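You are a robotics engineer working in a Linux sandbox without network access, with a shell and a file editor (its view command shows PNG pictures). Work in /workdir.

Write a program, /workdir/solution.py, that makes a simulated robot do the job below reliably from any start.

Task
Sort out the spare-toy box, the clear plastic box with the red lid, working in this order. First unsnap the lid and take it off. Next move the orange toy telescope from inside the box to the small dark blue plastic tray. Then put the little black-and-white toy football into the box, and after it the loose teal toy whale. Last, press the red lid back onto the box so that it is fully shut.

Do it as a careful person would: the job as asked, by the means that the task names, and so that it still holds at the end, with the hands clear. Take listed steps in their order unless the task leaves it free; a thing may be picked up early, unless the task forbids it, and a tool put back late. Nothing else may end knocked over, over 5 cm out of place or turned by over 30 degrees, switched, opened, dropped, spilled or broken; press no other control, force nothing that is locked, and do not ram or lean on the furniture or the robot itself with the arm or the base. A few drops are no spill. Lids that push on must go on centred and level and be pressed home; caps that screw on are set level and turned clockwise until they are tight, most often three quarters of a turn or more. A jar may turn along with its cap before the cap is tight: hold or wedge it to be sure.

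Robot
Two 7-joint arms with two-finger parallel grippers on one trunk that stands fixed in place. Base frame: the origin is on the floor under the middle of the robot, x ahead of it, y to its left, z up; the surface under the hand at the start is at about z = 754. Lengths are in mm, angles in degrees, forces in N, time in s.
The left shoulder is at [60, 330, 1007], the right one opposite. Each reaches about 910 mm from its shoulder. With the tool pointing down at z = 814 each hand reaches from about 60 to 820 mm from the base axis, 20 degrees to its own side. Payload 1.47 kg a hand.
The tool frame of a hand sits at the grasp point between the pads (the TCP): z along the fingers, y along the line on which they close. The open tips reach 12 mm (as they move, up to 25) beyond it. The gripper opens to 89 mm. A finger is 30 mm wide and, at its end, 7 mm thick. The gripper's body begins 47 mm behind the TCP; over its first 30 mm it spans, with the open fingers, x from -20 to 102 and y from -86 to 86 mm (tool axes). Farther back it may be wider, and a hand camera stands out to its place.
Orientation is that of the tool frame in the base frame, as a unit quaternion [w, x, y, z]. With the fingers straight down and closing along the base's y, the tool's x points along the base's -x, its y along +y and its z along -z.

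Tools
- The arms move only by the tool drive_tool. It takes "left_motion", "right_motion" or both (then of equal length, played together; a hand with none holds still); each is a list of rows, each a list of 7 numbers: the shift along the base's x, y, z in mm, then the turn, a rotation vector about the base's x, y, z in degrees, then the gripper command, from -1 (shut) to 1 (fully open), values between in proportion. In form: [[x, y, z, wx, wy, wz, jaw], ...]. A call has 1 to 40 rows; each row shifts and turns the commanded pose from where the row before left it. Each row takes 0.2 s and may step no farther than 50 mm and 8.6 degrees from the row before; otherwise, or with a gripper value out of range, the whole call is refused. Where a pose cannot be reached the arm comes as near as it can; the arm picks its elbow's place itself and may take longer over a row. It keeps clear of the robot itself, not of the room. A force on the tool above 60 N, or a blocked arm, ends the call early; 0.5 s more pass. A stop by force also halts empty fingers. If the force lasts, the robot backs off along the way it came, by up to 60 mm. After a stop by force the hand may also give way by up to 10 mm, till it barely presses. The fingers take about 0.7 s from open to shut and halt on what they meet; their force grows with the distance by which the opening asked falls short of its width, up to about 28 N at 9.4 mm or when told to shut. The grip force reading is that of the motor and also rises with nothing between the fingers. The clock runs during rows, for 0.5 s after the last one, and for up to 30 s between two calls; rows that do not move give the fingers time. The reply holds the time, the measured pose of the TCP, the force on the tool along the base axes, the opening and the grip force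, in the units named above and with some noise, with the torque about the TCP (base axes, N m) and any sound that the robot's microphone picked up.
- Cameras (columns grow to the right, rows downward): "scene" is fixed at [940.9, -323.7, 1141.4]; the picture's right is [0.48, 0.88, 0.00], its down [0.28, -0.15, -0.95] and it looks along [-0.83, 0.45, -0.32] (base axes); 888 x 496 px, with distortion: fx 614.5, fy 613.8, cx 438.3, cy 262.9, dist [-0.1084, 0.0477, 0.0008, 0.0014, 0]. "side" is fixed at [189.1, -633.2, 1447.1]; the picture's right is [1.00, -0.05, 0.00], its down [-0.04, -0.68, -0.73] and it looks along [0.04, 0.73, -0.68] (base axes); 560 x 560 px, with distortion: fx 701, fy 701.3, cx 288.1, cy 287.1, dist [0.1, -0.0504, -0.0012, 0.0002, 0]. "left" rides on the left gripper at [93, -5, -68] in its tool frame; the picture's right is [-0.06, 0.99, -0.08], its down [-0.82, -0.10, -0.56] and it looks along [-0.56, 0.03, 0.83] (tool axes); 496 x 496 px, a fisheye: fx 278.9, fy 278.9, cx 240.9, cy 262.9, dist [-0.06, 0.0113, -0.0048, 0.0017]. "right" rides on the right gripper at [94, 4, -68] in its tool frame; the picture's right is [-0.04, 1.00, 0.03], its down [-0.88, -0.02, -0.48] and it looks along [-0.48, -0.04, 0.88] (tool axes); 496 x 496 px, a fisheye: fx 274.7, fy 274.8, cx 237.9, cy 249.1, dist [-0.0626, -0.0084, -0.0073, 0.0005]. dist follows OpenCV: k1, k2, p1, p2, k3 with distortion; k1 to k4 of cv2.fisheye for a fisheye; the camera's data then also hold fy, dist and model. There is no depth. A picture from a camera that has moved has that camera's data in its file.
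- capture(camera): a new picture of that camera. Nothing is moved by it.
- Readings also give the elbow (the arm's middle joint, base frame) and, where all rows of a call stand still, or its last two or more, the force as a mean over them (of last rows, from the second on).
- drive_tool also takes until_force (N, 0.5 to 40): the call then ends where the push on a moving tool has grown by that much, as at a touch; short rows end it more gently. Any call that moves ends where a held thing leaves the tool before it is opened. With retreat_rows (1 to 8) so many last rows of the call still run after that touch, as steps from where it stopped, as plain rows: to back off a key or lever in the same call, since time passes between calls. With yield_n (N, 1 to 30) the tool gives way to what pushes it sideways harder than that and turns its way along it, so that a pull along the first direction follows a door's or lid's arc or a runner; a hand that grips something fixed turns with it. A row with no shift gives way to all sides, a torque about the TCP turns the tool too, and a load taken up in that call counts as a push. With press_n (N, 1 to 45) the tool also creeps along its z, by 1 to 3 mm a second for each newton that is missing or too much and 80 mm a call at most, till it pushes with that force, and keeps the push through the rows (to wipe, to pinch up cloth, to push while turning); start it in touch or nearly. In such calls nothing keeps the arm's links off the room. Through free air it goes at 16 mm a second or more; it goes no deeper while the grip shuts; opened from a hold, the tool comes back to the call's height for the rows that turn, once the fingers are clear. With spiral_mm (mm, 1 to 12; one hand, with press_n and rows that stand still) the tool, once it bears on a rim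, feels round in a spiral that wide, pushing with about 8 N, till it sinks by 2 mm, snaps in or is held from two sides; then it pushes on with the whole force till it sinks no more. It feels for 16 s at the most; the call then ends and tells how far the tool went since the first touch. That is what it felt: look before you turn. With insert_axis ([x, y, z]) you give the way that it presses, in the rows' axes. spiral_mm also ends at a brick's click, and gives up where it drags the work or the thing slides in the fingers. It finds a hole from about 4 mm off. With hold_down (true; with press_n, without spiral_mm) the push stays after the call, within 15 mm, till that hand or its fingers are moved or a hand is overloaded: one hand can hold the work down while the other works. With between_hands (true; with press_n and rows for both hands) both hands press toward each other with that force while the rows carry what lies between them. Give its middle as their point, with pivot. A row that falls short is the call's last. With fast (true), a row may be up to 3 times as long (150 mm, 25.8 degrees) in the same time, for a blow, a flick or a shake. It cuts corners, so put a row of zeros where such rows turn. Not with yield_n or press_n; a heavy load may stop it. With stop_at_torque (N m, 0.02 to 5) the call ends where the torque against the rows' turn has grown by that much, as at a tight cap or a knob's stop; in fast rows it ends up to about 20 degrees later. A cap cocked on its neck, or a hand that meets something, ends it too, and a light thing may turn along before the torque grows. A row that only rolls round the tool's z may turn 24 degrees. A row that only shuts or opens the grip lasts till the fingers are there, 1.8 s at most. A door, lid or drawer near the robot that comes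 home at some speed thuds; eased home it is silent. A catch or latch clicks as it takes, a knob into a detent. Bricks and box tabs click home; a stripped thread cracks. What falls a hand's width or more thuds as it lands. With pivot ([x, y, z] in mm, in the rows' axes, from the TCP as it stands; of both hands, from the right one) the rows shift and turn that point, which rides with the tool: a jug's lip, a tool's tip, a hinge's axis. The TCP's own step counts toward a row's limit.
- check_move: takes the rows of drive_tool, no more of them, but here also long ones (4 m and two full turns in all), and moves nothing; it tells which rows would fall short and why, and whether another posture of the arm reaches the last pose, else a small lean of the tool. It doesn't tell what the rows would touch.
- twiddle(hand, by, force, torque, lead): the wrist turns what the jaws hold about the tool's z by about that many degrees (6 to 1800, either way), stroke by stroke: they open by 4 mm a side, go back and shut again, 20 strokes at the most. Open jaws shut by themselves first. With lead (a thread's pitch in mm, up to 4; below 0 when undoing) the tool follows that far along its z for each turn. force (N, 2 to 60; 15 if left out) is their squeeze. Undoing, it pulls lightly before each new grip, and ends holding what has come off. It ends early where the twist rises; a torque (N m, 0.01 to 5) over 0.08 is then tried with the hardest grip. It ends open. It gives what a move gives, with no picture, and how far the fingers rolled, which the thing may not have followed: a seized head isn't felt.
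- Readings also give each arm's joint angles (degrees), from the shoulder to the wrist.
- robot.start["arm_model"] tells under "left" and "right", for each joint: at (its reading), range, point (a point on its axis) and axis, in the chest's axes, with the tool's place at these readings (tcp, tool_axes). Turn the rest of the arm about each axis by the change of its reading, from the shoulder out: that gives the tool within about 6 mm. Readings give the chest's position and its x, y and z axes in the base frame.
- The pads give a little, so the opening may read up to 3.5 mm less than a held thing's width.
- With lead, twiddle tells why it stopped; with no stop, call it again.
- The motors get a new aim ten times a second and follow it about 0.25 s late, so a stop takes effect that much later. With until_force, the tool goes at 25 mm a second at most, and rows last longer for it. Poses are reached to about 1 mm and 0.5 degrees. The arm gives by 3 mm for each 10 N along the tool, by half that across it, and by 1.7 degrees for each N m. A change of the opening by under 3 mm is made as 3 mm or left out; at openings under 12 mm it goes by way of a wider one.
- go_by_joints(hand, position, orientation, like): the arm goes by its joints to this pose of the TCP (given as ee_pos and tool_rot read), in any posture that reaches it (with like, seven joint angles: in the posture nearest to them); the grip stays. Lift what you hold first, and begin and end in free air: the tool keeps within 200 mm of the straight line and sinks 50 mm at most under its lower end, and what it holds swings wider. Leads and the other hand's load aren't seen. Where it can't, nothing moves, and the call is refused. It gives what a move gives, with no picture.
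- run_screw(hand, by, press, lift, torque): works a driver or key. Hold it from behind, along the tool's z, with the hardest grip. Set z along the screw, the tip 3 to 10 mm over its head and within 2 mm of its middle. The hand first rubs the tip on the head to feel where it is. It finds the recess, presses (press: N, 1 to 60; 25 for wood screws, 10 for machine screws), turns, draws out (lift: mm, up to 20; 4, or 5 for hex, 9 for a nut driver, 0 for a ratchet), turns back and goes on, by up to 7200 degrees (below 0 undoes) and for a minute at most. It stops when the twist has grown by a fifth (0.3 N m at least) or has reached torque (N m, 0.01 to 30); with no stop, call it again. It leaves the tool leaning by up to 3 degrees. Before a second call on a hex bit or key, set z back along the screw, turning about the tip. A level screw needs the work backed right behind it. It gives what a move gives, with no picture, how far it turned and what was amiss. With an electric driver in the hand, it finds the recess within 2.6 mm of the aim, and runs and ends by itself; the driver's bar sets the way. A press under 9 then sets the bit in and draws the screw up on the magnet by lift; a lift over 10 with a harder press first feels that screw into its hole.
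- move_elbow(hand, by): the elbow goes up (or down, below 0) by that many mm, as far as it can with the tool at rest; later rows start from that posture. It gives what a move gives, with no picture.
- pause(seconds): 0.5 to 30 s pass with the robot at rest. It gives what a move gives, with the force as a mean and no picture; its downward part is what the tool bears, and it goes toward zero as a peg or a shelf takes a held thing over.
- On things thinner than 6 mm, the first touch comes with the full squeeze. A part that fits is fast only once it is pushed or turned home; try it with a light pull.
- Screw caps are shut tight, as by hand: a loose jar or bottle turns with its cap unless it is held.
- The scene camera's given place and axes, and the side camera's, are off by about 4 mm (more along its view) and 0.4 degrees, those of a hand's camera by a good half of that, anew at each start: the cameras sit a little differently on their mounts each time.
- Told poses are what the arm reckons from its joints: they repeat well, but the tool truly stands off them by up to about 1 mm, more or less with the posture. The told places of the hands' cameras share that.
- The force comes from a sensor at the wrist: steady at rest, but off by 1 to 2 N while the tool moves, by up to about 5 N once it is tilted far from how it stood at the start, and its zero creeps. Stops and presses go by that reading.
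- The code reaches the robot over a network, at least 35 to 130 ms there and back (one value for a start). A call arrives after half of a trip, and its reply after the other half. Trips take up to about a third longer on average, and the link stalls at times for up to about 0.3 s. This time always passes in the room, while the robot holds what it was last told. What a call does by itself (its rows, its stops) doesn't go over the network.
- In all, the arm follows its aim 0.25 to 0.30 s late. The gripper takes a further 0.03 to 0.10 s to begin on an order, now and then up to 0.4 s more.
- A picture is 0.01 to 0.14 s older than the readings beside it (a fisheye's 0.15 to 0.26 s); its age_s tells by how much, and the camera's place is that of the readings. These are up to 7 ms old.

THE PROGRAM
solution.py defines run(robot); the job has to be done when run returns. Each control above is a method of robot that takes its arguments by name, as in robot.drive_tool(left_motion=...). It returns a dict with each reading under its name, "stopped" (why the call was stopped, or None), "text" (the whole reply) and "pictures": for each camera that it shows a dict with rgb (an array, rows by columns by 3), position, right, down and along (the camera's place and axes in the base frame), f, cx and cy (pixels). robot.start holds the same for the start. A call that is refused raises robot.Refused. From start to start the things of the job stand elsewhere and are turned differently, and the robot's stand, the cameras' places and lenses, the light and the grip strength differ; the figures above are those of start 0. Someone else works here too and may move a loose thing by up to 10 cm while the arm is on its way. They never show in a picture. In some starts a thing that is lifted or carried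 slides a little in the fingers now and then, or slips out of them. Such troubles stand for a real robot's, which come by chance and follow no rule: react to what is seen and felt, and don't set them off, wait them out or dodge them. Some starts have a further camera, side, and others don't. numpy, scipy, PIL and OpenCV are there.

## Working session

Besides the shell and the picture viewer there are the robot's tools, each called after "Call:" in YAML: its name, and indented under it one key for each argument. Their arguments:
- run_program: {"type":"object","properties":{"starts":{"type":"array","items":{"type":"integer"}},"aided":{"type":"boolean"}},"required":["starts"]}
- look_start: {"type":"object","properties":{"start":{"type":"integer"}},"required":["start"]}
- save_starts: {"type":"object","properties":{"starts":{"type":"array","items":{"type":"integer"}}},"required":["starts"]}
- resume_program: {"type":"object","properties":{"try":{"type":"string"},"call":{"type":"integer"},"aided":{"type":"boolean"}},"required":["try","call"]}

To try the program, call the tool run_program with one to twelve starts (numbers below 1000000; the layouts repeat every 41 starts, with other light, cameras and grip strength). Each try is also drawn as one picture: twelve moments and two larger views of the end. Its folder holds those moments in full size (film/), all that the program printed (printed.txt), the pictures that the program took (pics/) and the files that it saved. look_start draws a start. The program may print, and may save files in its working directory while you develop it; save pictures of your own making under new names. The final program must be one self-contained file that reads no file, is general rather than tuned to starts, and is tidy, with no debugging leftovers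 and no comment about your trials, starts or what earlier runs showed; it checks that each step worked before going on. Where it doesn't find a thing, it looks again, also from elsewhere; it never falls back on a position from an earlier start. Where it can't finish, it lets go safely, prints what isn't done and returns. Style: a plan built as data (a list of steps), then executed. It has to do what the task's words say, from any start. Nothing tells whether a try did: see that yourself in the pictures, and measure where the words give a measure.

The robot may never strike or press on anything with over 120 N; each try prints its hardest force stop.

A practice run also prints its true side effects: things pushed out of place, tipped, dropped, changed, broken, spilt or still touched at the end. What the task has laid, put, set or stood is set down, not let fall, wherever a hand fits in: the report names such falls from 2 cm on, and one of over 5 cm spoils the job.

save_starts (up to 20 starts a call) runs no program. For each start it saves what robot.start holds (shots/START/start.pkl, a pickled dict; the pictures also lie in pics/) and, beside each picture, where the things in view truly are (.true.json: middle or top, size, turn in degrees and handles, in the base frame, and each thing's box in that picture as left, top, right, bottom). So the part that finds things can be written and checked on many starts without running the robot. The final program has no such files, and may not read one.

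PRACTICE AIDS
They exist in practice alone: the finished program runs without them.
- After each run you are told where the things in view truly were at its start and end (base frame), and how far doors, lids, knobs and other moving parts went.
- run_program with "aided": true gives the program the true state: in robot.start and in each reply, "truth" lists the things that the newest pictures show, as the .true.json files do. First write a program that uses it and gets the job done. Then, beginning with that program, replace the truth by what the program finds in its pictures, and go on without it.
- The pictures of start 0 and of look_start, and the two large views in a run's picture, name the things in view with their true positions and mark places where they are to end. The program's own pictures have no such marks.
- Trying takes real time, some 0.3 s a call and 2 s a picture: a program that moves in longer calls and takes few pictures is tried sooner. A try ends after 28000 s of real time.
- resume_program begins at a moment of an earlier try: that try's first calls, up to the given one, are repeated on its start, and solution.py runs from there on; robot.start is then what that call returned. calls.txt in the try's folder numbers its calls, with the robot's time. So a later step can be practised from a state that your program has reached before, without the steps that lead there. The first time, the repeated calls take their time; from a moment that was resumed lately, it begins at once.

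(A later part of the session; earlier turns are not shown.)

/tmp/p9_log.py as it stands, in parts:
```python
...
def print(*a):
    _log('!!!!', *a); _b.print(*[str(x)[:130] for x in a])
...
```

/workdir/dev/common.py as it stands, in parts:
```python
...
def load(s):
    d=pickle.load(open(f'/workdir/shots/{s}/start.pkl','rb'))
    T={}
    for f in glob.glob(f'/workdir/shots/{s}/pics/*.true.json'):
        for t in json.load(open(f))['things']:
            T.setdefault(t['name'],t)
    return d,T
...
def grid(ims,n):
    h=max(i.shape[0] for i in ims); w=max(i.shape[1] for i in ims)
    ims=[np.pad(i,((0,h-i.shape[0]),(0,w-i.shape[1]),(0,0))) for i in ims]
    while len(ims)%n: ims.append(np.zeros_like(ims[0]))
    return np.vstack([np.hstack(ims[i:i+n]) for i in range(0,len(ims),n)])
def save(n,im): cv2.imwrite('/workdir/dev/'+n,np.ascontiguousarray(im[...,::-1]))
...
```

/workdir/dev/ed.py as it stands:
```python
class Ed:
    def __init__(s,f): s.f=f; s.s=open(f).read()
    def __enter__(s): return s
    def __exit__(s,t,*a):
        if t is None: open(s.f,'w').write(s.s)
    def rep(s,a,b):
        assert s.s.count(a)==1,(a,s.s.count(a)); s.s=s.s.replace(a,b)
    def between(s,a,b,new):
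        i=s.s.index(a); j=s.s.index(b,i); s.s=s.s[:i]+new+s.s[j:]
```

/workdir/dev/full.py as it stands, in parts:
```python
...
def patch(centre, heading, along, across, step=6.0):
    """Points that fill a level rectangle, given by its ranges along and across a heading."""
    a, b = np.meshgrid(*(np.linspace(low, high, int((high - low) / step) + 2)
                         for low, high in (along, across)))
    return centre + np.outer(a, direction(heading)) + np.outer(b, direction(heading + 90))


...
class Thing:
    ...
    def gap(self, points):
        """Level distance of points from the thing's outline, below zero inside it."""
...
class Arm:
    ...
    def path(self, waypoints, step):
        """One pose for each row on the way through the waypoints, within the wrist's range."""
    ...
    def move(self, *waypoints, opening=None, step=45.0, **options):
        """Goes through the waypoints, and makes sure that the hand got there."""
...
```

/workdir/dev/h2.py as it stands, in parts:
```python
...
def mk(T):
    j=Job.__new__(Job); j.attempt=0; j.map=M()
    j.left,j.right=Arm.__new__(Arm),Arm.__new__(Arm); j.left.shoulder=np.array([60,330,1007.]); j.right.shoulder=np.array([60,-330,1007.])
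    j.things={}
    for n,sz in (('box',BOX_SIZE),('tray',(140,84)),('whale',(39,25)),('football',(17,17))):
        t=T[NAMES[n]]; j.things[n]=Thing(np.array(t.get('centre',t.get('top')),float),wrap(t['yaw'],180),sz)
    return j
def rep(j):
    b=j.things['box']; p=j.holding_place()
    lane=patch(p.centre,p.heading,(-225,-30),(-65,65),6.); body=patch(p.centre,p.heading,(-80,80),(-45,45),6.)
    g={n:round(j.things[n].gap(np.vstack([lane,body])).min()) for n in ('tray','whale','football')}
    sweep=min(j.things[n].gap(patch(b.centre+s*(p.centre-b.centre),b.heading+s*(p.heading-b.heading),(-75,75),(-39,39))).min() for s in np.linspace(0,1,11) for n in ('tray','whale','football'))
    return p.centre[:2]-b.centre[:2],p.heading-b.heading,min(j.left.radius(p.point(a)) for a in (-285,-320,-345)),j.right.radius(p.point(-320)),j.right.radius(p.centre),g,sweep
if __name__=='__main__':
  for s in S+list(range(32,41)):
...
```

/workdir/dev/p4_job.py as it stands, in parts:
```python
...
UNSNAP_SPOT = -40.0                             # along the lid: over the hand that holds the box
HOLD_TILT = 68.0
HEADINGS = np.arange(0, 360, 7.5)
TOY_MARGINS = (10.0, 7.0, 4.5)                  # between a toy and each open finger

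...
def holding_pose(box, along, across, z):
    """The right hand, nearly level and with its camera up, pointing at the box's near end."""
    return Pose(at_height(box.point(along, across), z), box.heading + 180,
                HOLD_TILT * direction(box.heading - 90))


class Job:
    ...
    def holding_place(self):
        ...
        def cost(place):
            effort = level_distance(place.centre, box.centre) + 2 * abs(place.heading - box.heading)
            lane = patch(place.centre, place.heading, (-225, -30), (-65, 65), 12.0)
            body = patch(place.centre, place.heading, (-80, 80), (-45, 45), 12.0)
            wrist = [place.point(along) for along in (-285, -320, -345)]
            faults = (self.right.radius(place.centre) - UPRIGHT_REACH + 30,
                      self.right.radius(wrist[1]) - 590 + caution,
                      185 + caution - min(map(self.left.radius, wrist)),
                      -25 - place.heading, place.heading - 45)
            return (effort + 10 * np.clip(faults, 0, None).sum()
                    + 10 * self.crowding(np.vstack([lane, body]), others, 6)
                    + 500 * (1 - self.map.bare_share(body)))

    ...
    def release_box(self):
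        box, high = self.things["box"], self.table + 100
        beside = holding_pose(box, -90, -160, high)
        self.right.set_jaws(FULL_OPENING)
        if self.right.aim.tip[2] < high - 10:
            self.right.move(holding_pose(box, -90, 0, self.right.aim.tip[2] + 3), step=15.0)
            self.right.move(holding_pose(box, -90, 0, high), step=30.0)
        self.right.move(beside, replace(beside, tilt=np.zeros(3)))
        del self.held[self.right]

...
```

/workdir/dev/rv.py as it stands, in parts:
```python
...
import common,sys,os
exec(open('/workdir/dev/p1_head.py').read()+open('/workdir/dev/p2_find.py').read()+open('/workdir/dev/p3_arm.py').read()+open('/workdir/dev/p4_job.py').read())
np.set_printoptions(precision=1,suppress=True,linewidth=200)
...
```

```bash
cd /workdir/dev && python3 - <<'E'
from ed import Ed
with Ed('p4_job.py') as e:
    e.rep('185 + caution - min(map(self.left.radius, wrist))','WRIST_CLEARANCE + caution - min(map(self.left.radius, wrist))')
    e.rep('HOLD_TILT = 68.0\n','HOLD_TILT = 68.0\nWRIST_CLEARANCE = 182.0                         # of the holding wrist from the left arm\'s column\n')
    e.rep('''            self.right.move(holding_pose(box, -90, 0, self.right.aim.tip[2] + 3), step=15.0)
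            self.right.move(holding_pose(box, -90, 0, high), step=30.0)
''','''            behind = holding_pose(box, -90, 0, self.right.aim.tip[2] + 3)
            swung = replace(box, centre=behind.tip, heading=box.heading + 12)   # off the left arm
            self.right.move(behind, holding_pose(swung, 0, 0, high), step=20.0)
''')
E
awk 'length>100' p4_job.py; python3 h2.py | grep -v "\[0. 0.\] 0.0"
python3 - <<'E'
from common import *
import os
F=sorted(glob.glob('/workdir/runs/026_start40/pics/*_left.png')); print([os.path.basename(f) for f in F])
F=F[-15:]
ims=[]
for f in F:
    im=cv2.resize(cv2.imread(f)[...,::-1],(330,330)).copy(); cv2.putText(im,os.path.basename(f),(1,12),0,.45,(0,255,0)); ims.append(im)
save('a.png',grid(ims,5))
E
```

```text
1 [526. 190.] -14.0 -> [-30. -15.] 16.0 left 190 right 507 667 {'football': 14} 47
5 [442. 130.] -23.0 -> [0. 0.] 28.0 left 233 right 437 598 {'tray': 9} 45
6 [442. 119.] -7.0 -> [  0. -15.] 0.0 left 188 right 477 578 {} 139
7 [420.  45.] -20.0 -> [  0. -15.] 0.0 left 185 right 473 509 {} 163
9 [570. 208.] -11.0 -> [-30. -75.] 0.0 left 193 right 550 667 {} 116
10 [450. 174.] 4.0 -> [30. 15.] 0.0 left 182 right 507 668 {'football': 14} 33
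11 [411. 112.] -16.0 -> [  0. -15.] 8.0 left 185 right 473 553 {} 76
12 [412. 164.] -10.0 -> [0. 0.] 16.0 left 202 right 462 607 {} 60
14 [538. 184.] -5.0 -> [-15. -30.] 0.0 left 188 right 532 670 {} 131
15 [428. 160.] 22.0 -> [ 0. 15.] 0.0 left 282 right 392 625 {'tray': 9} 31
16 [433. 154.] -12.0 -> [0. 0.] 16.0 left 202 right 465 611 {} 165
17 [445. 163.] -9.0 -> [0. 0.] 16.0 left 213 right 459 626 {} 143
20 [432. 127.] 8.0 -> [ 0. 15.] 0.0 left 238 right 431 601 {'tray': 5} 25
21 [382. 174.] 3.0 -> [ 0. 15.] 8.0 left 200 right 458 611 {'football': 9} 24
25 [412.  76.] -23.0 -> [100. -15.] 0.0 left 190 right 540 598 {'football': 11} 13
32 [367. 133.] 0.0 -> [ 15. -30.] 28.0 left 368 right 286 540 {'football': 6} 26
33 [428. 159.] -10.0 -> [100. -50.] 0.0 left 206 right 518 642 {'football': 8} 63
34 [445. 139.] -3.0 -> [  0. -15.] 0.0 left 192 right 475 595 {} 71
35 [365.  82.] -12.0 -> [-15.   0.] 0.0 left 183 right 479 504 {} 23
36 [383. 154.] 25.0 -> [-15.  15.] -8.0 left 247 right 405 586 {'football': 5} 23
38 [381.  58.] -20.0 -> [0. 0.] 8.0 left 201 right 455 504 {} 207
['000_left.png', '001_left.png', '004_left.png', '009_left.png', '013_left.png', '015_left.png', '045_left.png', '107_left.png', '109_left.png', '112_left.png', '121_left.png', '124_left.png', '126_left.png', '129_left.png', '135_left.png', '137_left.png', '141_left.png', '150_left.png', '152_left.png', '156_left.png', '168_left.png', '170_left.png', '172_left.png', '175_left.png', '183_left.png', '191_left.png']
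```

View /workdir/dev/a.png

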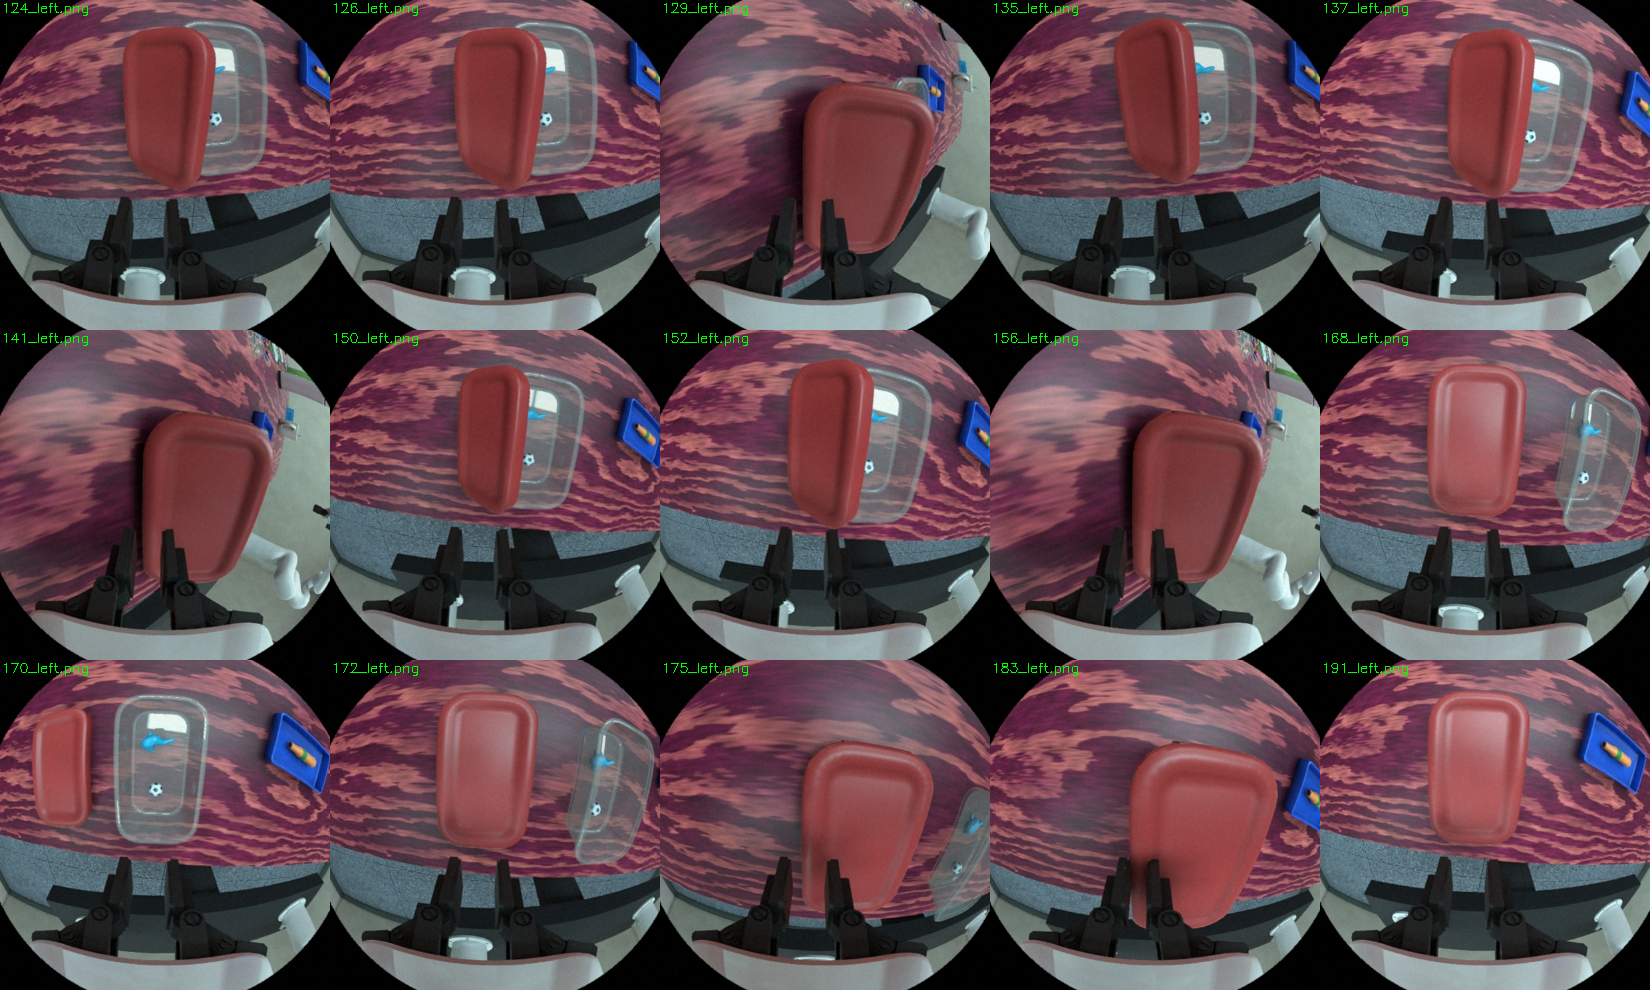

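```bash
cd /workdir/dev && cat > h3.py <<'E'
from h2 import *
from multiprocessing import Pool
L=[mk(load(s)[1]).things for s in S+list(range(32,41))]
def one(k):
    r=np.random.default_rng(k); j=mk(T0); a=L[r.integers(len(L))]
    b=replace(a['box'],centre=a['box'].centre+(*r.normal(0,12,2),0),heading=r.uniform(-25,25)); j.things={'box':b}
    for n in ('tray','whale','football'):
        while True:
            o=L[r.integers(len(L))]; m=n if n=='tray' else r.choice(['whale','football'])
            t=replace(o[n],centre=o[m].centre-o['box'].centre+b.centre+(*r.normal(0,25,2),0),heading=r.uniform(-90,90))
            P=patch(t.centre,t.heading,(-t.size[0]/2,t.size[0]/2),(-t.size[1]/2,t.size[1]/2))
            if P[:,0].min()>215 and all(x.gap(P).min()>18 for x in j.things.values()): break
        j.things[n]=t
    d,h,l,rr,c,g,sw=rep(j)
    bad=l<176 or rr>595 or min(g.values())<0 or sw<0
    return bad,np.hypot(*d),f"{k} {b.centre[:2]} {b.heading:.0f} -> {d} {h:.0f} left {l:.0f} right {rr:.0f} {c:.0f} { {k:v for k,v in g.items() if v<8} } sweep {sw:.0f} "+str({n:((t.centre-b.centre)@b.axes)[:2].round() for n,t in j.things.items() if n!='box' and b.gap(t.centre)<120})
T0=load(0)[1]
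if __name__=='__main__':
    print([round(min(a['box'].gap(patch(a[n].centre,a[n].heading,(-a[n].size[0]/2,a[n].size[0]/2),(-a[n].size[1]/2,a[n].size[1]/2))).min() for n in ('tray','whale','football'))) for a in L])
    with Pool(2) as p: R=p.map(one,range(300))
    print(sum(r[0] for r in R),np.percentile([r[1] for r in R],(50,75,90,99)))
    print('\n'.join(r[2] for r in R if r[0]))
E
export OMP_NUM_THREADS=1; time python3 h3.py
```

```text
[35, 85, 143, 65, 70, 61, 148, 166, 41, 189, 31, 76, 65, 51, 154, 30, 167, 139, 87, 134, 22, 18, 97, 17, 11, 172, 24, 59, 19, 62, 78, 19, 20, 30, 199, 145, 107]
3 [  0.   15.   30.  104.4]
19 [393.9 179. ] -22 -> [0. 0.] 28 left 185 right 476 609 {'football': -6} sweep 45 {'football': array([-102.,  -94.])}
168 [544.9 179.8] 15 -> [-30. -30.] 0 left 298 right 421 661 {'football': -6} sweep 19 {'whale': array([ -30., -153.]), 'football': array([-141.,  -20.])}
250 [532.  173.7] -14 -> [  0. -30.] 16 left 237 right 485 669 {'football': -7} sweep 36 {'football': array([-111.,  -76.])}
real	0m33.028s
user	1m4.673s
sys	0m0.102s
```

```bash
cd /workdir/dev && ./mk
```

```text
1399 full.py
```

Call:
run_program:
  starts: [74,79,66,73,51,76,50,48]
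  aided: true

```text
start 74: the program ran to its end; ended at 233 s after 122 calls; force stops 0; side effects: none; picture: runs/029_start74/film.png
truly, at the start (base frame, mm): spare toy box middle [428.0, 159.0, 787.0], turned 170.0 degrees; toy telescope middle [428.0, 159.0, 770.0], turned 80.0 degrees; toy tray top [366.0, -208.0, 760.0], turned -133.0 degrees; toy football middle [280.0, 106.0, 765.0], turned 126.0 degrees; spares box top [428.0, 159.0, 760.0], turned 170.0 degrees; toy whale middle [505.0, -205.0, 764.0], turned -54.0 degrees; lid middle [428.0, 159.0, 816.0], turned 170.0 degrees; small tray middle [366.0, -208.0, 768.0], turned -133.0 degrees
truly, at the end (base frame, mm): spare toy box middle [428.0, 152.0, 787.0], turned 171.0 degrees; toy telescope middle [368.0, -207.0, 770.0], turned 47.0 degrees; toy tray top [366.0, -208.0, 760.0], turned -133.0 degrees; toy football middle [398.0, 149.0, 769.0], turned 156.0 degrees; spares box top [428.0, 152.0, 760.0], turned 171.0 degrees; toy whale middle [462.0, 152.0, 768.0], turned 4.0 degrees; ink-stained blank top right dust flap middle [507.0, 463.0, 758.0], turned to 0.0 degrees (shut -30.0, open 110.0); ink-stained blank top lid tab middle [515.0, 436.0, 757.0], turned to 0.0 degrees (shut 0.0, open 90.0); ink-stained blank top lid middle [523.0, 448.0, 757.0], turned to 90.0 degrees (shut 0.0, open 100.0); ink-stained blank side panel middle [535.0, 504.0, 758.0], turned to 3.0 degrees (shut 3.0, open 90.0); small tray middle [366.0, -208.0, 768.0], turned -133.0 degrees; ink-stained blank middle [553.0, 492.0, 757.0], turned 145.0 degrees; ink-stained blank top left dust flap middle [558.0, 427.0, 757.0], turned to -0.0 degrees (shut -30.0, open 110.0); ink-stained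 blank front panel middle [569.0, 481.0, 758.0], turned to 3.0 degrees (shut 1.0, open 179.0); lid middle [428.0, 152.0, 816.0], turned 171.0 degrees; sponge middle [523.0, 638.0, 773.0]
truly, parts that move: ink-stained blank top lid tab turns from 0 (shut) to 90 (open) degrees: 0 at the start, 0 to 0 on the way, 0 at the end; ink-stained blank top left dust flap turns from -30 (shut) to 110 (open) degrees: -0 at the start, -0 to -0 on the way, -0 at the end; ink-stained blank top lid turns from 0 (shut) to 100 (open) degrees: 90 at the start, 90 to 90 on the way, 90 at the end; ink-stained blank top right dust flap turns from -30 (shut) to 110 (open) degrees: 0 at the start, 0 to 0 on the way, 0 at the end; ink-stained blank front panel turns from 1 (shut) to 179 (open) degrees: 3 at the start, 3 to 3 on the way, 3 at the end; ink-stained blank side panel turns from 3 (shut) to 90 (open) degrees: 3 at the start, 3 to 3 on the way, 3 at the end; ink-stained blank barcode panel turns from 1 (shut) to 179 (open) degrees: 3 at the start, 3 to 3 on the way, 3 at the end; top green flat box blank top lid tab turns from 0 (shut) to 90 (open) degrees: -0 at the start, -0 to -0 on the way, -0 at the end

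start 79: the program ran to its end; ended at 264 s after 149 calls; force stops 0; side effects: none; picture: runs/029_start79/film.png
truly, at the start (base frame, mm): spare toy box middle [381.0, 58.0, 777.0], turned 160.0 degrees; toy telescope middle [381.0, 58.0, 761.0], turned 70.0 degrees; toy tray top [412.0, -303.0, 751.0], turned -141.0 degrees; toy football middle [274.0, -316.0, 755.0], turned -18.0 degrees; spares box top [381.0, 58.0, 751.0], turned 160.0 degrees; toy whale middle [316.0, -201.0, 754.0], turned 122.0 degrees; lid middle [381.0, 58.0, 806.0], turned 160.0 degrees; small tray middle [412.0, -303.0, 760.0], turned -141.0 degrees; flask cup middle [658.0, -444.0, 979.0], turned 88.0 degrees; vacuum flask middle [658.0, -444.0, 873.0], turned 88.0 degrees; toy spade middle [665.0, -188.0, 750.0], turned 169.0 degrees; mug middle [561.0, -570.0, 796.0], turned 87.0 degrees; toy dinosaur middle [684.0, -194.0, 752.0], turned 99.0 degrees; wrapped card stack middle [678.0, 102.0, 779.0], turned -110.0 degrees; wrapped card stack middle [674.0, 181.0, 779.0], turned 160.0 degrees; wrapped card stack middle [678.0, 101.0, 770.0], turned -108.0 degrees
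truly, at the end (base frame, mm): spare toy box middle [383.0, 42.0, 777.0], turned 164.0 degrees; toy telescope middle [414.0, -301.0, 761.0], turned 39.0 degrees; toy tray top [412.0, -303.0, 751.0], turned -141.0 degrees; toy football middle [346.0, 26.0, 759.0], turned -14.0 degrees; spares box top [383.0, 42.0, 751.0], turned 164.0 degrees; toy whale middle [408.0, 29.0, 758.0], turned 178.0 degrees; small tray middle [412.0, -303.0, 760.0], turned -141.0 degrees; flask cup middle [658.0, -444.0, 979.0], turned 88.0 degrees; ink-stained blank top right dust flap middle [526.0, 402.0, 748.0], turned to 0.0 degrees (shut -30.0, open 110.0); ink-stained blank top lid tab middle [518.0, 375.0, 747.0], turned to 0.0 degrees (shut 0.0, open 90.0); sponge middle [543.0, 528.0, 763.0]; ink-stained blank top lid middle [531.0, 380.0, 747.0], turned to 90.0 degrees (shut 0.0, open 100.0); mug middle [561.0, -570.0, 796.0], turned 87.0 degrees; ink-stained blank top left dust flap middle [547.0, 343.0, 748.0], turned to -0.0 degrees (shut -30.0, open 110.0); vacuum flask middle [658.0, -444.0, 873.0], turned 88.0 degrees; ink-stained blank side panel middle [574.0, 418.0, 748.0], turned to 3.0 degrees (shut 3.0, open 90.0)
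truly, parts that move: ink-stained blank top left dust flap turns from -30 (shut) to 110 (open) degrees: -0 at the start, -0 to -0 on the way, -0 at the end; ink-stained blank top lid tab turns from 0 (shut) to 90 (open) degrees: 0 at the start, 0 to 0 on the way, 0 at the end; ink-stained blank top lid turns from 0 (shut) to 100 (open) degrees: 90 at the start, 90 to 90 on the way, 90 at the end; ink-stained blank top right dust flap turns from -30 (shut) to 110 (open) degrees: 0 at the start, 0 to 0 on the way, 0 at the end; ink-stained blank front panel turns from 1 (shut) to 179 (open) degrees: 3 at the start, 3 to 3 on the way, 3 at the end; ink-stained blank side panel turns from 3 (shut) to 90 (open) degrees: 3 at the start, 3 to 3 on the way, 3 at the end; ink-stained blank barcode panel turns from 1 (shut) to 179 (open) degrees: 3 at the start, 3 to 3 on the way, 3 at the end; top green flat box blank top lid tab turns from 0 (shut) to 90 (open) degrees: -0 at the start, -0 to -0 on the way, -0 at the end
press the lid back onto the box: the left arm was stopped in row 1 (left hand): the held thing left the tool; the commanded pose i
press the lid back onto the box: the lid caught on the rim of the box

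start 66: the program ran to its end; ended at 234 s after 122 calls; force stops 0; side effects: none; picture: runs/029_start66/film.png
truly, at the start (base frame, mm): spare toy box middle [412.0, 76.0, 778.0], turned 157.0 degrees; toy telescope middle [412.0, 76.0, 762.0], turned 67.0 degrees; toy tray top [353.0, -209.0, 752.0], turned 90.0 degrees; toy football middle [312.0, 52.0, 757.0], turned -168.0 degrees; spares box top [412.0, 76.0, 752.0], turned 157.0 degrees; toy whale middle [324.0, -86.0, 756.0], turned 164.0 degrees; lid middle [412.0, 76.0, 808.0], turned 157.0 degrees; small tray middle [353.0, -209.0, 761.0], turned 90.0 degrees; wrapped card stack middle [734.0, 178.0, 779.0], turned 156.0 degrees; wrapped card stack middle [730.0, 99.0, 779.0], turned -115.0 degrees; wrapped card stack middle [733.0, 177.0, 771.0], turned 157.0 degrees; wrapped card stack middle [730.0, 97.0, 771.0], turned -114.0 degrees; wrapped card stack middle [733.0, 178.0, 762.0], turned 156.0 degrees; ink-stained blank top left dust flap middle [621.0, 376.0, 749.0], turned to -0.0 degrees (shut -30.0, open 110.0); wrapped card stack middle [730.0, 98.0, 762.0], turned -115.0 degrees; wrapped card stack middle [733.0, 177.0, 754.0], turned 157.0 degrees
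truly, at the end (base frame, mm): spare toy box middle [412.0, 69.0, 778.0], turned 157.0 degrees; toy telescope middle [354.0, -207.0, 762.0], turned 90.0 degrees; toy tray top [353.0, -209.0, 752.0], turned 90.0 degrees; toy football middle [391.0, 88.0, 761.0], turned 133.0 degrees; spares box top [412.0, 69.0, 752.0], turned 157.0 degrees; toy whale middle [437.0, 58.0, 760.0], turned 175.0 degrees; mug middle [496.0, -549.0, 795.0], turned 81.0 degrees; flask cup middle [650.0, -482.0, 980.0], turned 57.0 degrees; small tray middle [353.0, -209.0, 761.0], turned 90.0 degrees; vacuum flask middle [650.0, -482.0, 875.0], turned 57.0 degrees; sponge middle [606.0, 514.0, 764.0]; ink-stained blank top left dust flap middle [621.0, 376.0, 749.0], turned to -0.0 degrees (shut -30.0, open 110.0); ink-stained blank top lid tab middle [629.0, 419.0, 749.0], turned to 0.0 degrees (shut 0.0, open 90.0)
truly, parts that move: ink-stained blank top left dust flap turns from -30 (shut) to 110 (open) degrees: -0 at the start, -0 to -0 on the way, -0 at the end; ink-stained blank barcode panel turns from 1 (shut) to 179 (open) degrees: 3 at the start, 3 to 3 on the way, 3 at the end; ink-stained blank top lid tab turns from 0 (shut) to 90 (open) degrees: 0 at the start, 0 to 0 on the way, 0 at the end; ink-stained blank top lid turns from 0 (shut) to 100 (open) degrees: 90 at the start, 90 to 90 on the way, 90 at the end; ink-stained blank front panel turns from 1 (shut) to 179 (open) degrees: 3 at the start, 3 to 3 on the way, 3 at the end; ink-stained blank top right dust flap turns from -30 (shut) to 110 (open) degrees: 0 at the start, 0 to 0 on the way, 0 at the end; ink-stained blank bottom flap turns from 0 (shut) to 100 (open) degrees: 90 at the start, 90 to 90 on the way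, 90 at the end; ink-stained blank side panel turns from 3 (shut) to 90 (open) degrees: 3 at the start, 3 to 3 on the way, 3 at the end

start 73: the program ran to its end; ended at 233 s after 122 calls; force stops 0; side effects: none; picture: runs/029_start73/film.png
truly, at the start (base frame, mm): spare toy box middle [367.0, 133.0, 787.0], turned 180.0 degrees; toy telescope middle [367.0, 133.0, 771.0], turned 90.0 degrees; toy tray top [294.0, -98.0, 761.0], turned 22.0 degrees; toy football middle [255.0, 127.0, 765.0], turned -130.0 degrees; spares box top [367.0, 133.0, 761.0], turned 180.0 degrees; toy whale middle [406.0, -195.0, 764.0], turned -167.0 degrees; lid middle [367.0, 133.0, 816.0], turned 180.0 degrees; ink-stained blank top left dust flap middle [462.0, 400.0, 758.0], turned to -0.0 degrees (shut -30.0, open 110.0); ink-stained blank barcode panel middle [511.0, 388.0, 758.0], turned to 3.0 degrees (shut 1.0, open 179.0); small tray middle [294.0, -98.0, 770.0], turned 22.0 degrees; wrapped card stack middle [664.0, 257.0, 790.0], turned 161.0 degrees; ink-stained blank front panel middle [516.0, 409.0, 759.0], turned to 3.0 degrees (shut 1.0, open 179.0); wrapped card stack middle [669.0, 178.0, 790.0], turned -109.0 degrees; wrapped card stack middle [663.0, 255.0, 781.0], turned 162.0 degrees; wrapped card stack middle [669.0, 177.0, 781.0], turned -108.0 degrees; ink-stained blank top lid middle [470.0, 440.0, 757.0], turned to 90.0 degrees (shut 0.0, open 100.0)
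truly, at the end (base frame, mm): spare toy box middle [367.0, 129.0, 787.0], turned -179.0 degrees; toy telescope middle [294.0, -98.0, 771.0], turned 21.0 degrees; toy tray top [294.0, -98.0, 761.0], turned 22.0 degrees; toy football middle [338.0, 133.0, 769.0], turned 126.0 degrees; spares box top [367.0, 129.0, 761.0], turned -179.0 degrees; toy whale middle [395.0, 125.0, 768.0], turned -165.0 degrees; ink-stained blank top lid tab middle [456.0, 444.0, 757.0], turned to 0.0 degrees (shut 0.0, open 90.0); ink-stained blank top left dust flap middle [462.0, 400.0, 758.0], turned to -0.0 degrees (shut -30.0, open 110.0); ink-stained blank top lid middle [470.0, 440.0, 757.0], turned to 90.0 degrees (shut 0.0, open 100.0); ink-stained blank top right dust flap middle [478.0, 461.0, 759.0], turned to 0.0 degrees (shut -30.0, open 110.0); mug middle [547.0, -459.0, 808.0], turned 60.0 degrees; ink-stained blank front panel middle [516.0, 409.0, 759.0], turned to 3.0 degrees (shut 1.0, open 179.0); ink-stained blank barcode panel middle [511.0, 388.0, 758.0], turned to 3.0 degrees (shut 1.0, open 179.0); ink-stained blank side panel middle [527.0, 448.0, 759.0], turned to 3.0 degrees (shut 3.0, open 90.0); sponge middle [517.0, 587.0, 773.0]; ink-stained blank bottom flap middle [568.0, 396.0, 759.0], turned to 90.0 degrees (shut 0.0, open 100.0)
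truly, parts that move: ink-stained blank top left dust flap turns from -30 (shut) to 110 (open) degrees: -0 at the start, -0 to -0 on the way, -0 at the end; ink-stained blank barcode panel turns from 1 (shut) to 179 (open) degrees: 3 at the start, 3 to 3 on the way, 3 at the end; ink-stained blank front panel turns from 1 (shut) to 179 (open) degrees: 3 at the start, 3 to 3 on the way, 3 at the end; ink-stained blank top lid turns from 0 (shut) to 100 (open) degrees: 90 at the start, 90 to 90 on the way, 90 at the end; ink-stained blank top lid tab turns from 0 (shut) to 90 (open) degrees: 0 at the start, 0 to 0 on the way, 0 at the end; ink-stained blank bottom flap turns from 0 (shut) to 100 (open) degrees: 90 at the start, 90 to 90 on the way, 90 at the end; ink-stained blank bottom flap tab turns from 0 (shut) to 90 (open) degrees: 0 at the start, 0 to 0 on the way, 0 at the end; ink-stained blank top right dust flap turns from -30 (shut) to 110 (open) degrees: 0 at the start, 0 to 0 on the way, 0 at the end

start 51: the program ran to its end; ended at 260 s after 131 calls; force stops 0; side effects: none; picture: runs/029_start51/film.png
truly, at the start (base frame, mm): spare toy box middle [450.0, 174.0, 787.0], turned -176.0 degrees; toy telescope middle [450.0, 174.0, 771.0], turned 94.0 degrees; toy tray top [532.0, 37.0, 761.0], turned -153.0 degrees; toy football middle [358.0, 92.0, 765.0], turned 88.0 degrees; spares box top [450.0, 174.0, 761.0], turned -176.0 degrees; toy whale middle [561.0, -154.0, 765.0], turned 32.0 degrees; lid middle [450.0, 174.0, 816.0], turned -176.0 degrees; ink-stained blank top lid tab middle [522.0, 479.0, 757.0], turned to 0.0 degrees (shut 0.0, open 90.0); ink-stained blank top left dust flap middle [555.0, 450.0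, 758.0], turned to -0.0 degrees (shut -30.0, open 110.0); small tray middle [532.0, 37.0, 769.0], turned -153.0 degrees; ink-stained blank top lid middle [535.0, 485.0, 757.0], turned to 90.0 degrees (shut 0.0, open 100.0); ink-stained blank top right dust flap middle [528.0, 506.0, 759.0], turned to 0.0 degrees (shut -30.0, open 110.0); ink-stained blank barcode panel middle [600.0, 472.0, 758.0], turned to 3.0 degrees (shut 1.0, open 179.0); ink-stained blank front panel middle [591.0, 491.0, 759.0], turned to 3.0 degrees (shut 1.0, open 179.0); ink-stained blank side panel middle [573.0, 528.0, 759.0], turned to 3.0 degrees (shut 3.0, open 90.0); flask cup middle [796.0, -286.0, 989.0], turned 119.0 degrees
truly, at the end (base frame, mm): spare toy box middle [451.0, 163.0, 787.0], turned -175.0 degrees; toy telescope middle [535.0, 39.0, 771.0], turned 34.0 degrees; toy tray top [532.0, 37.0, 761.0], turned -153.0 degrees; toy football middle [410.0, 133.0, 769.0], turned 93.0 degrees; spares box top [451.0, 163.0, 761.0], turned -175.0 degrees; toy whale middle [484.0, 170.0, 769.0], turned 21.0 degrees; ink-stained blank top lid tab middle [522.0, 479.0, 757.0], turned to 0.0 degrees (shut 0.0, open 90.0); ink-stained blank top right dust flap middle [528.0, 506.0, 759.0], turned to 0.0 degrees (shut -30.0, open 110.0); ink-stained blank top lid middle [535.0, 485.0, 757.0], turned to 90.0 degrees (shut 0.0, open 100.0); ink-stained blank top left dust flap middle [555.0, 450.0, 758.0], turned to -0.0 degrees (shut -30.0, open 110.0); lid middle [451.0, 163.0, 816.0], turned -174.0 degrees; ink-stained blank side panel middle [573.0, 528.0, 759.0], turned to 3.0 degrees (shut 3.0, open 90.0); ink-stained blank middle [583.0, 508.0, 757.0], turned 116.0 degrees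; ink-stained blank front panel middle [591.0, 491.0, 759.0], turned to 3.0 degrees (shut 1.0, open 179.0); ink-stained blank barcode panel middle [600.0, 472.0, 758.0], turned to 3.0 degrees (shut 1.0, open 179.0); sponge middle [553.0, 663.0, 773.0]
truly, parts that move: ink-stained blank top lid tab turns from 0 (shut) to 90 (open) degrees: 0 at the start, 0 to 0 on the way, 0 at the end; ink-stained blank top left dust flap turns from -30 (shut) to 110 (open) degrees: -0 at the start, -0 to -0 on the way, -0 at the end; ink-stained blank top lid turns from 0 (shut) to 100 (open) degrees: 90 at the start, 90 to 90 on the way, 90 at the end; ink-stained blank top right dust flap turns from -30 (shut) to 110 (open) degrees: 0 at the start, 0 to 0 on the way, 0 at the end; ink-stained blank barcode panel turns from 1 (shut) to 179 (open) degrees: 3 at the start, 3 to 3 on the way, 3 at the end; ink-stained blank front panel turns from 1 (shut) to 179 (open) degrees: 3 at the start, 3 to 3 on the way, 3 at the end; ink-stained blank side panel turns from 3 (shut) to 90 (open) degrees: 3 at the start, 3 to 3 on the way, 3 at the end; ink-stained blank bottom flap turns from 0 (shut) to 100 (open) degrees: 90 at the start, 90 to 90 on the way, 90 at the end
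press the lid back onto the box: the lid caught on the rim of the box

start 76: the program ran to its end; ended at 217 s after 108 calls; force stops 0; side effects: none; picture: runs/029_start76/film.png
truly, at the start (base frame, mm): spare toy box middle [365.0, 82.0, 787.0], turned 168.0 degrees; toy telescope middle [365.0, 82.0, 770.0], turned 78.0 degrees; toy tray top [437.0, -233.0, 760.0], turned 167.0 degrees; toy football middle [366.0, 4.0, 765.0], turned 40.0 degrees; spares box top [365.0, 82.0, 760.0], turned 168.0 degrees; toy whale middle [320.0, -291.0, 764.0], turned 3.0 degrees; lid middle [365.0, 82.0, 816.0], turned 168.0 degrees; small tray middle [437.0, -233.0, 768.0], turned 167.0 degrees; flask cup middle [664.0, -433.0, 988.0], turned 53.0 degrees; toy spade middle [645.0, -155.0, 759.0], turned 168.0 degrees; toy dinosaur middle [664.0, -161.0, 762.0], turned 98.0 degrees; vacuum flask middle [664.0, -433.0, 883.0], turned 53.0 degrees; toy fish middle [669.0, -77.0, 763.0], turned -67.0 degrees; toy bear middle [690.0, -154.0, 762.0], turned 138.0 degrees; toy bear middle [656.0, -42.0, 763.0], turned -133.0 degrees; toy horse middle [706.0, -175.0, 760.0], turned -72.0 degrees
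truly, at the end (base frame, mm): spare toy box middle [361.0, 73.0, 787.0], turned 169.0 degrees; toy telescope middle [435.0, -232.0, 770.0], turned 160.0 degrees; toy tray top [437.0, -233.0, 760.0], turned 167.0 degrees; toy football middle [325.0, 59.0, 769.0], turned -57.0 degrees; spares box top [361.0, 73.0, 760.0], turned 169.0 degrees; toy whale middle [393.0, 68.0, 768.0], turned 12.0 degrees; mug middle [551.0, -478.0, 802.0], turned 49.0 degrees; ink-stained blank top right dust flap middle [510.0, 388.0, 758.0], turned to 0.0 degrees (shut -30.0, open 110.0); ink-stained blank top lid tab middle [502.0, 362.0, 757.0], turned to 0.0 degrees (shut 0.0, open 90.0); flask cup middle [664.0, -433.0, 988.0], turned 53.0 degrees; ink-stained blank top lid middle [515.0, 366.0, 757.0], turned to 90.0 degrees (shut 0.0, open 100.0); sponge middle [534.0, 563.0, 773.0]; small tray middle [437.0, -233.0, 768.0], turned 167.0 degrees; ink-stained blank top left dust flap middle [531.0, 329.0, 757.0], turned to -0.0 degrees (shut -30.0, open 110.0); ink-stained blank side panel middle [558.0, 405.0, 758.0], turned to 3.0 degrees (shut 3.0, open 90.0); ink-stained blank middle [565.0, 384.0, 757.0], turned 109.0 degrees
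truly, parts that move: ink-stained blank top left dust flap turns from -30 (shut) to 110 (open) degrees: -0 at the start, -0 to -0 on the way, -0 at the end; ink-stained blank top lid tab turns from 0 (shut) to 90 (open) degrees: 0 at the start, 0 to 0 on the way, 0 at the end; ink-stained blank top lid turns from 0 (shut) to 100 (open) degrees: 90 at the start, 90 to 90 on the way, 90 at the end; ink-stained blank top right dust flap turns from -30 (shut) to 110 (open) degrees: 0 at the start, 0 to 0 on the way, 0 at the end; ink-stained blank front panel turns from 1 (shut) to 179 (open) degrees: 3 at the start, 3 to 3 on the way, 3 at the end; ink-stained blank side panel turns from 3 (shut) to 90 (open) degrees: 3 at the start, 3 to 3 on the way, 3 at the end; ink-stained blank barcode panel turns from 1 (shut) to 179 (open) degrees: 3 at the start, 3 to 3 on the way, 3 at the end; ink-stained blank bottom flap turns from 0 (shut) to 100 (open) degrees: 90 at the start, 90 to 90 on the way, 90 at the end

start 50: the program ran to its end; ended at 236 s after 122 calls; force stops 0; side effects: none; picture: runs/029_start50/film.png
truly, at the start (base frame, mm): spare toy box middle [570.0, 208.0, 784.0], turned 169.0 degrees; toy telescope middle [570.0, 208.0, 768.0], turned 79.0 degrees; toy tray top [438.0, -201.0, 758.0], turned 72.0 degrees; toy football middle [635.0, -174.0, 762.0], turned -66.0 degrees; spares box top [570.0, 208.0, 758.0], turned 169.0 degrees; toy whale middle [571.0, -52.0, 761.0], turned -113.0 degrees; lid middle [570.0, 208.0, 813.0], turned 169.0 degrees; small tray middle [438.0, -201.0, 766.0], turned 72.0 degrees
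truly, at the end (base frame, mm): spare toy box middle [571.0, 204.0, 784.0], turned 169.0 degrees; toy telescope middle [439.0, -199.0, 768.0], turned 72.0 degrees; toy tray top [438.0, -201.0, 758.0], turned 72.0 degrees; toy football middle [547.0, 235.0, 766.0], turned 38.0 degrees; spares box top [571.0, 204.0, 758.0], turned 169.0 degrees; toy whale middle [598.0, 192.0, 765.0], turned -173.0 degrees; small tray middle [438.0, -201.0, 766.0], turned 72.0 degrees; lid middle [571.0, 204.0, 813.0], turned 169.0 degrees
truly, parts that move: ink-stained blank top left dust flap turns from -30 (shut) to 110 (open) degrees: -0 at the start, -0 to -0 on the way, -0 at the end; ink-stained blank top lid tab turns from 0 (shut) to 90 (open) degrees: 0 at the start, 0 to 0 on the way, 0 at the end; ink-stained blank top lid turns from 0 (shut) to 100 (open) degrees: 90 at the start, 90 to 90 on the way, 90 at the end; ink-stained blank front panel turns from 1 (shut) to 179 (open) degrees: 3 at the start, 3 to 3 on the way, 3 at the end; bottom purple flat box blank top lid tab turns from 0 (shut) to 90 (open) degrees: -0 at the start, -0 to -0 on the way, -0 at the end; top purple flat box blank top right dust flap turns from -30 (shut) to 110 (open) degrees: 0 at the start, 0 to 0 on the way, 0 at the end; top purple flat box blank top lid tab turns from 0 (shut) to 90 (open) degrees: -0 at the start, -0 to -0 on the way, -0 at the end

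start 48: the program ran to its end; ended at 316 s after 166 calls; force stops 0; side effects: none; picture: runs/029_start48/film.png
truly, at the start (base frame, mm): spare toy box middle [420.0, 45.0, 779.0], turned 160.0 degrees; toy telescope middle [420.0, 45.0, 762.0], turned 70.0 degrees; toy tray top [341.0, -220.0, 752.0], turned 2.0 degrees; toy football middle [472.0, -337.0, 757.0], turned -124.0 degrees; spares box top [420.0, 45.0, 752.0], turned 160.0 degrees; toy whale middle [502.0, -215.0, 756.0], turned 69.0 degrees; lid middle [420.0, 45.0, 808.0], turned 160.0 degrees; small tray middle [341.0, -220.0, 760.0], turned 2.0 degrees; wrapped card stack middle [721.0, 86.0, 779.0], turned -110.0 degrees; wrapped card stack middle [720.0, 85.0, 771.0], turned -109.0 degrees; wrapped card stack middle [720.0, 86.0, 763.0], turned -110.0 degrees; wrapped card stack middle [718.0, 165.0, 779.0], turned 160.0 degrees; wrapped card stack middle [720.0, 85.0, 754.0], turned -109.0 degrees; wrapped card stack middle [717.0, 164.0, 771.0], turned 161.0 degrees; wrapped card stack middle [717.0, 166.0, 763.0], turned 160.0 degrees; bag of card stacks middle [735.0, 126.0, 766.0]
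truly, at the end (base frame, mm): spare toy box middle [421.0, 18.0, 779.0], turned 159.0 degrees; toy telescope middle [344.0, -221.0, 762.0], turned 3.0 degrees; toy tray top [341.0, -220.0, 752.0], turned 2.0 degrees; toy football middle [390.0, 3.0, 761.0], turned -9.0 degrees; spares box top [421.0, 18.0, 752.0], turned 159.0 degrees; toy whale middle [454.0, 10.0, 760.0], turned -4.0 degrees; small tray middle [341.0, -220.0, 760.0], turned 2.0 degrees; mug middle [595.0, -482.0, 792.0], turned 81.0 degrees; ink-stained blank top lid tab middle [563.0, 362.0, 749.0], turned to 0.0 degrees (shut 0.0, open 90.0); ink-stained blank top right dust flap middle [572.0, 388.0, 750.0], turned to 0.0 degrees (shut -30.0, open 110.0); sponge middle [591.0, 514.0, 765.0]; ink-stained blank top lid middle [577.0, 366.0, 749.0], turned to 90.0 degrees (shut 0.0, open 100.0); ink-stained blank top left dust flap middle [592.0, 329.0, 749.0], turned to -0.0 degrees (shut -30.0, open 110.0); flask cup middle [733.0, -442.0, 980.0], turned 148.0 degrees; ink-stained blank side panel middle [620.0, 404.0, 750.0], turned to 3.0 degrees (shut 3.0, open 90.0); ink-stained blank middle [627.0, 383.0, 749.0], turned 108.0 degrees
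truly, parts that move: ink-stained blank top lid tab turns from 0 (shut) to 90 (open) degrees: 0 at the start, 0 to 0 on the way, 0 at the end; ink-stained blank top left dust flap turns from -30 (shut) to 110 (open) degrees: -0 at the start, -0 to -0 on the way, -0 at the end; ink-stained blank top lid turns from 0 (shut) to 100 (open) degrees: 90 at the start, 90 to 90 on the way, 90 at the end; ink-stained blank top right dust flap turns from -30 (shut) to 110 (open) degrees: 0 at the start, 0 to 0 on the way, 0 at the end; ink-stained blank barcode panel turns from 1 (shut) to 179 (open) degrees: 3 at the start, 3 to 3 on the way, 3 at the end; ink-stained blank front panel turns from 1 (shut) to 179 (open) degrees: 3 at the start, 3 to 3 on the way, 3 at the end; ink-stained blank side panel turns from 3 (shut) to 90 (open) degrees: 3 at the start, 3 to 3 on the way, 3 at the end; top green flat box blank top lid tab turns from 0 (shut) to 90 (open) degrees: -0 at the start, -0 to -0 on the way, -0 at the end
press the lid back onto the box: the lid caught on the rim of the box
press the lid back onto the box: the left arm was stopped in row 6 (left hand): the held thing left the tool; the commanded pose i
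press the lid back onto the box: the left arm was stopped in row 3 (left hand): the held thing left the tool; the commanded pose i
```

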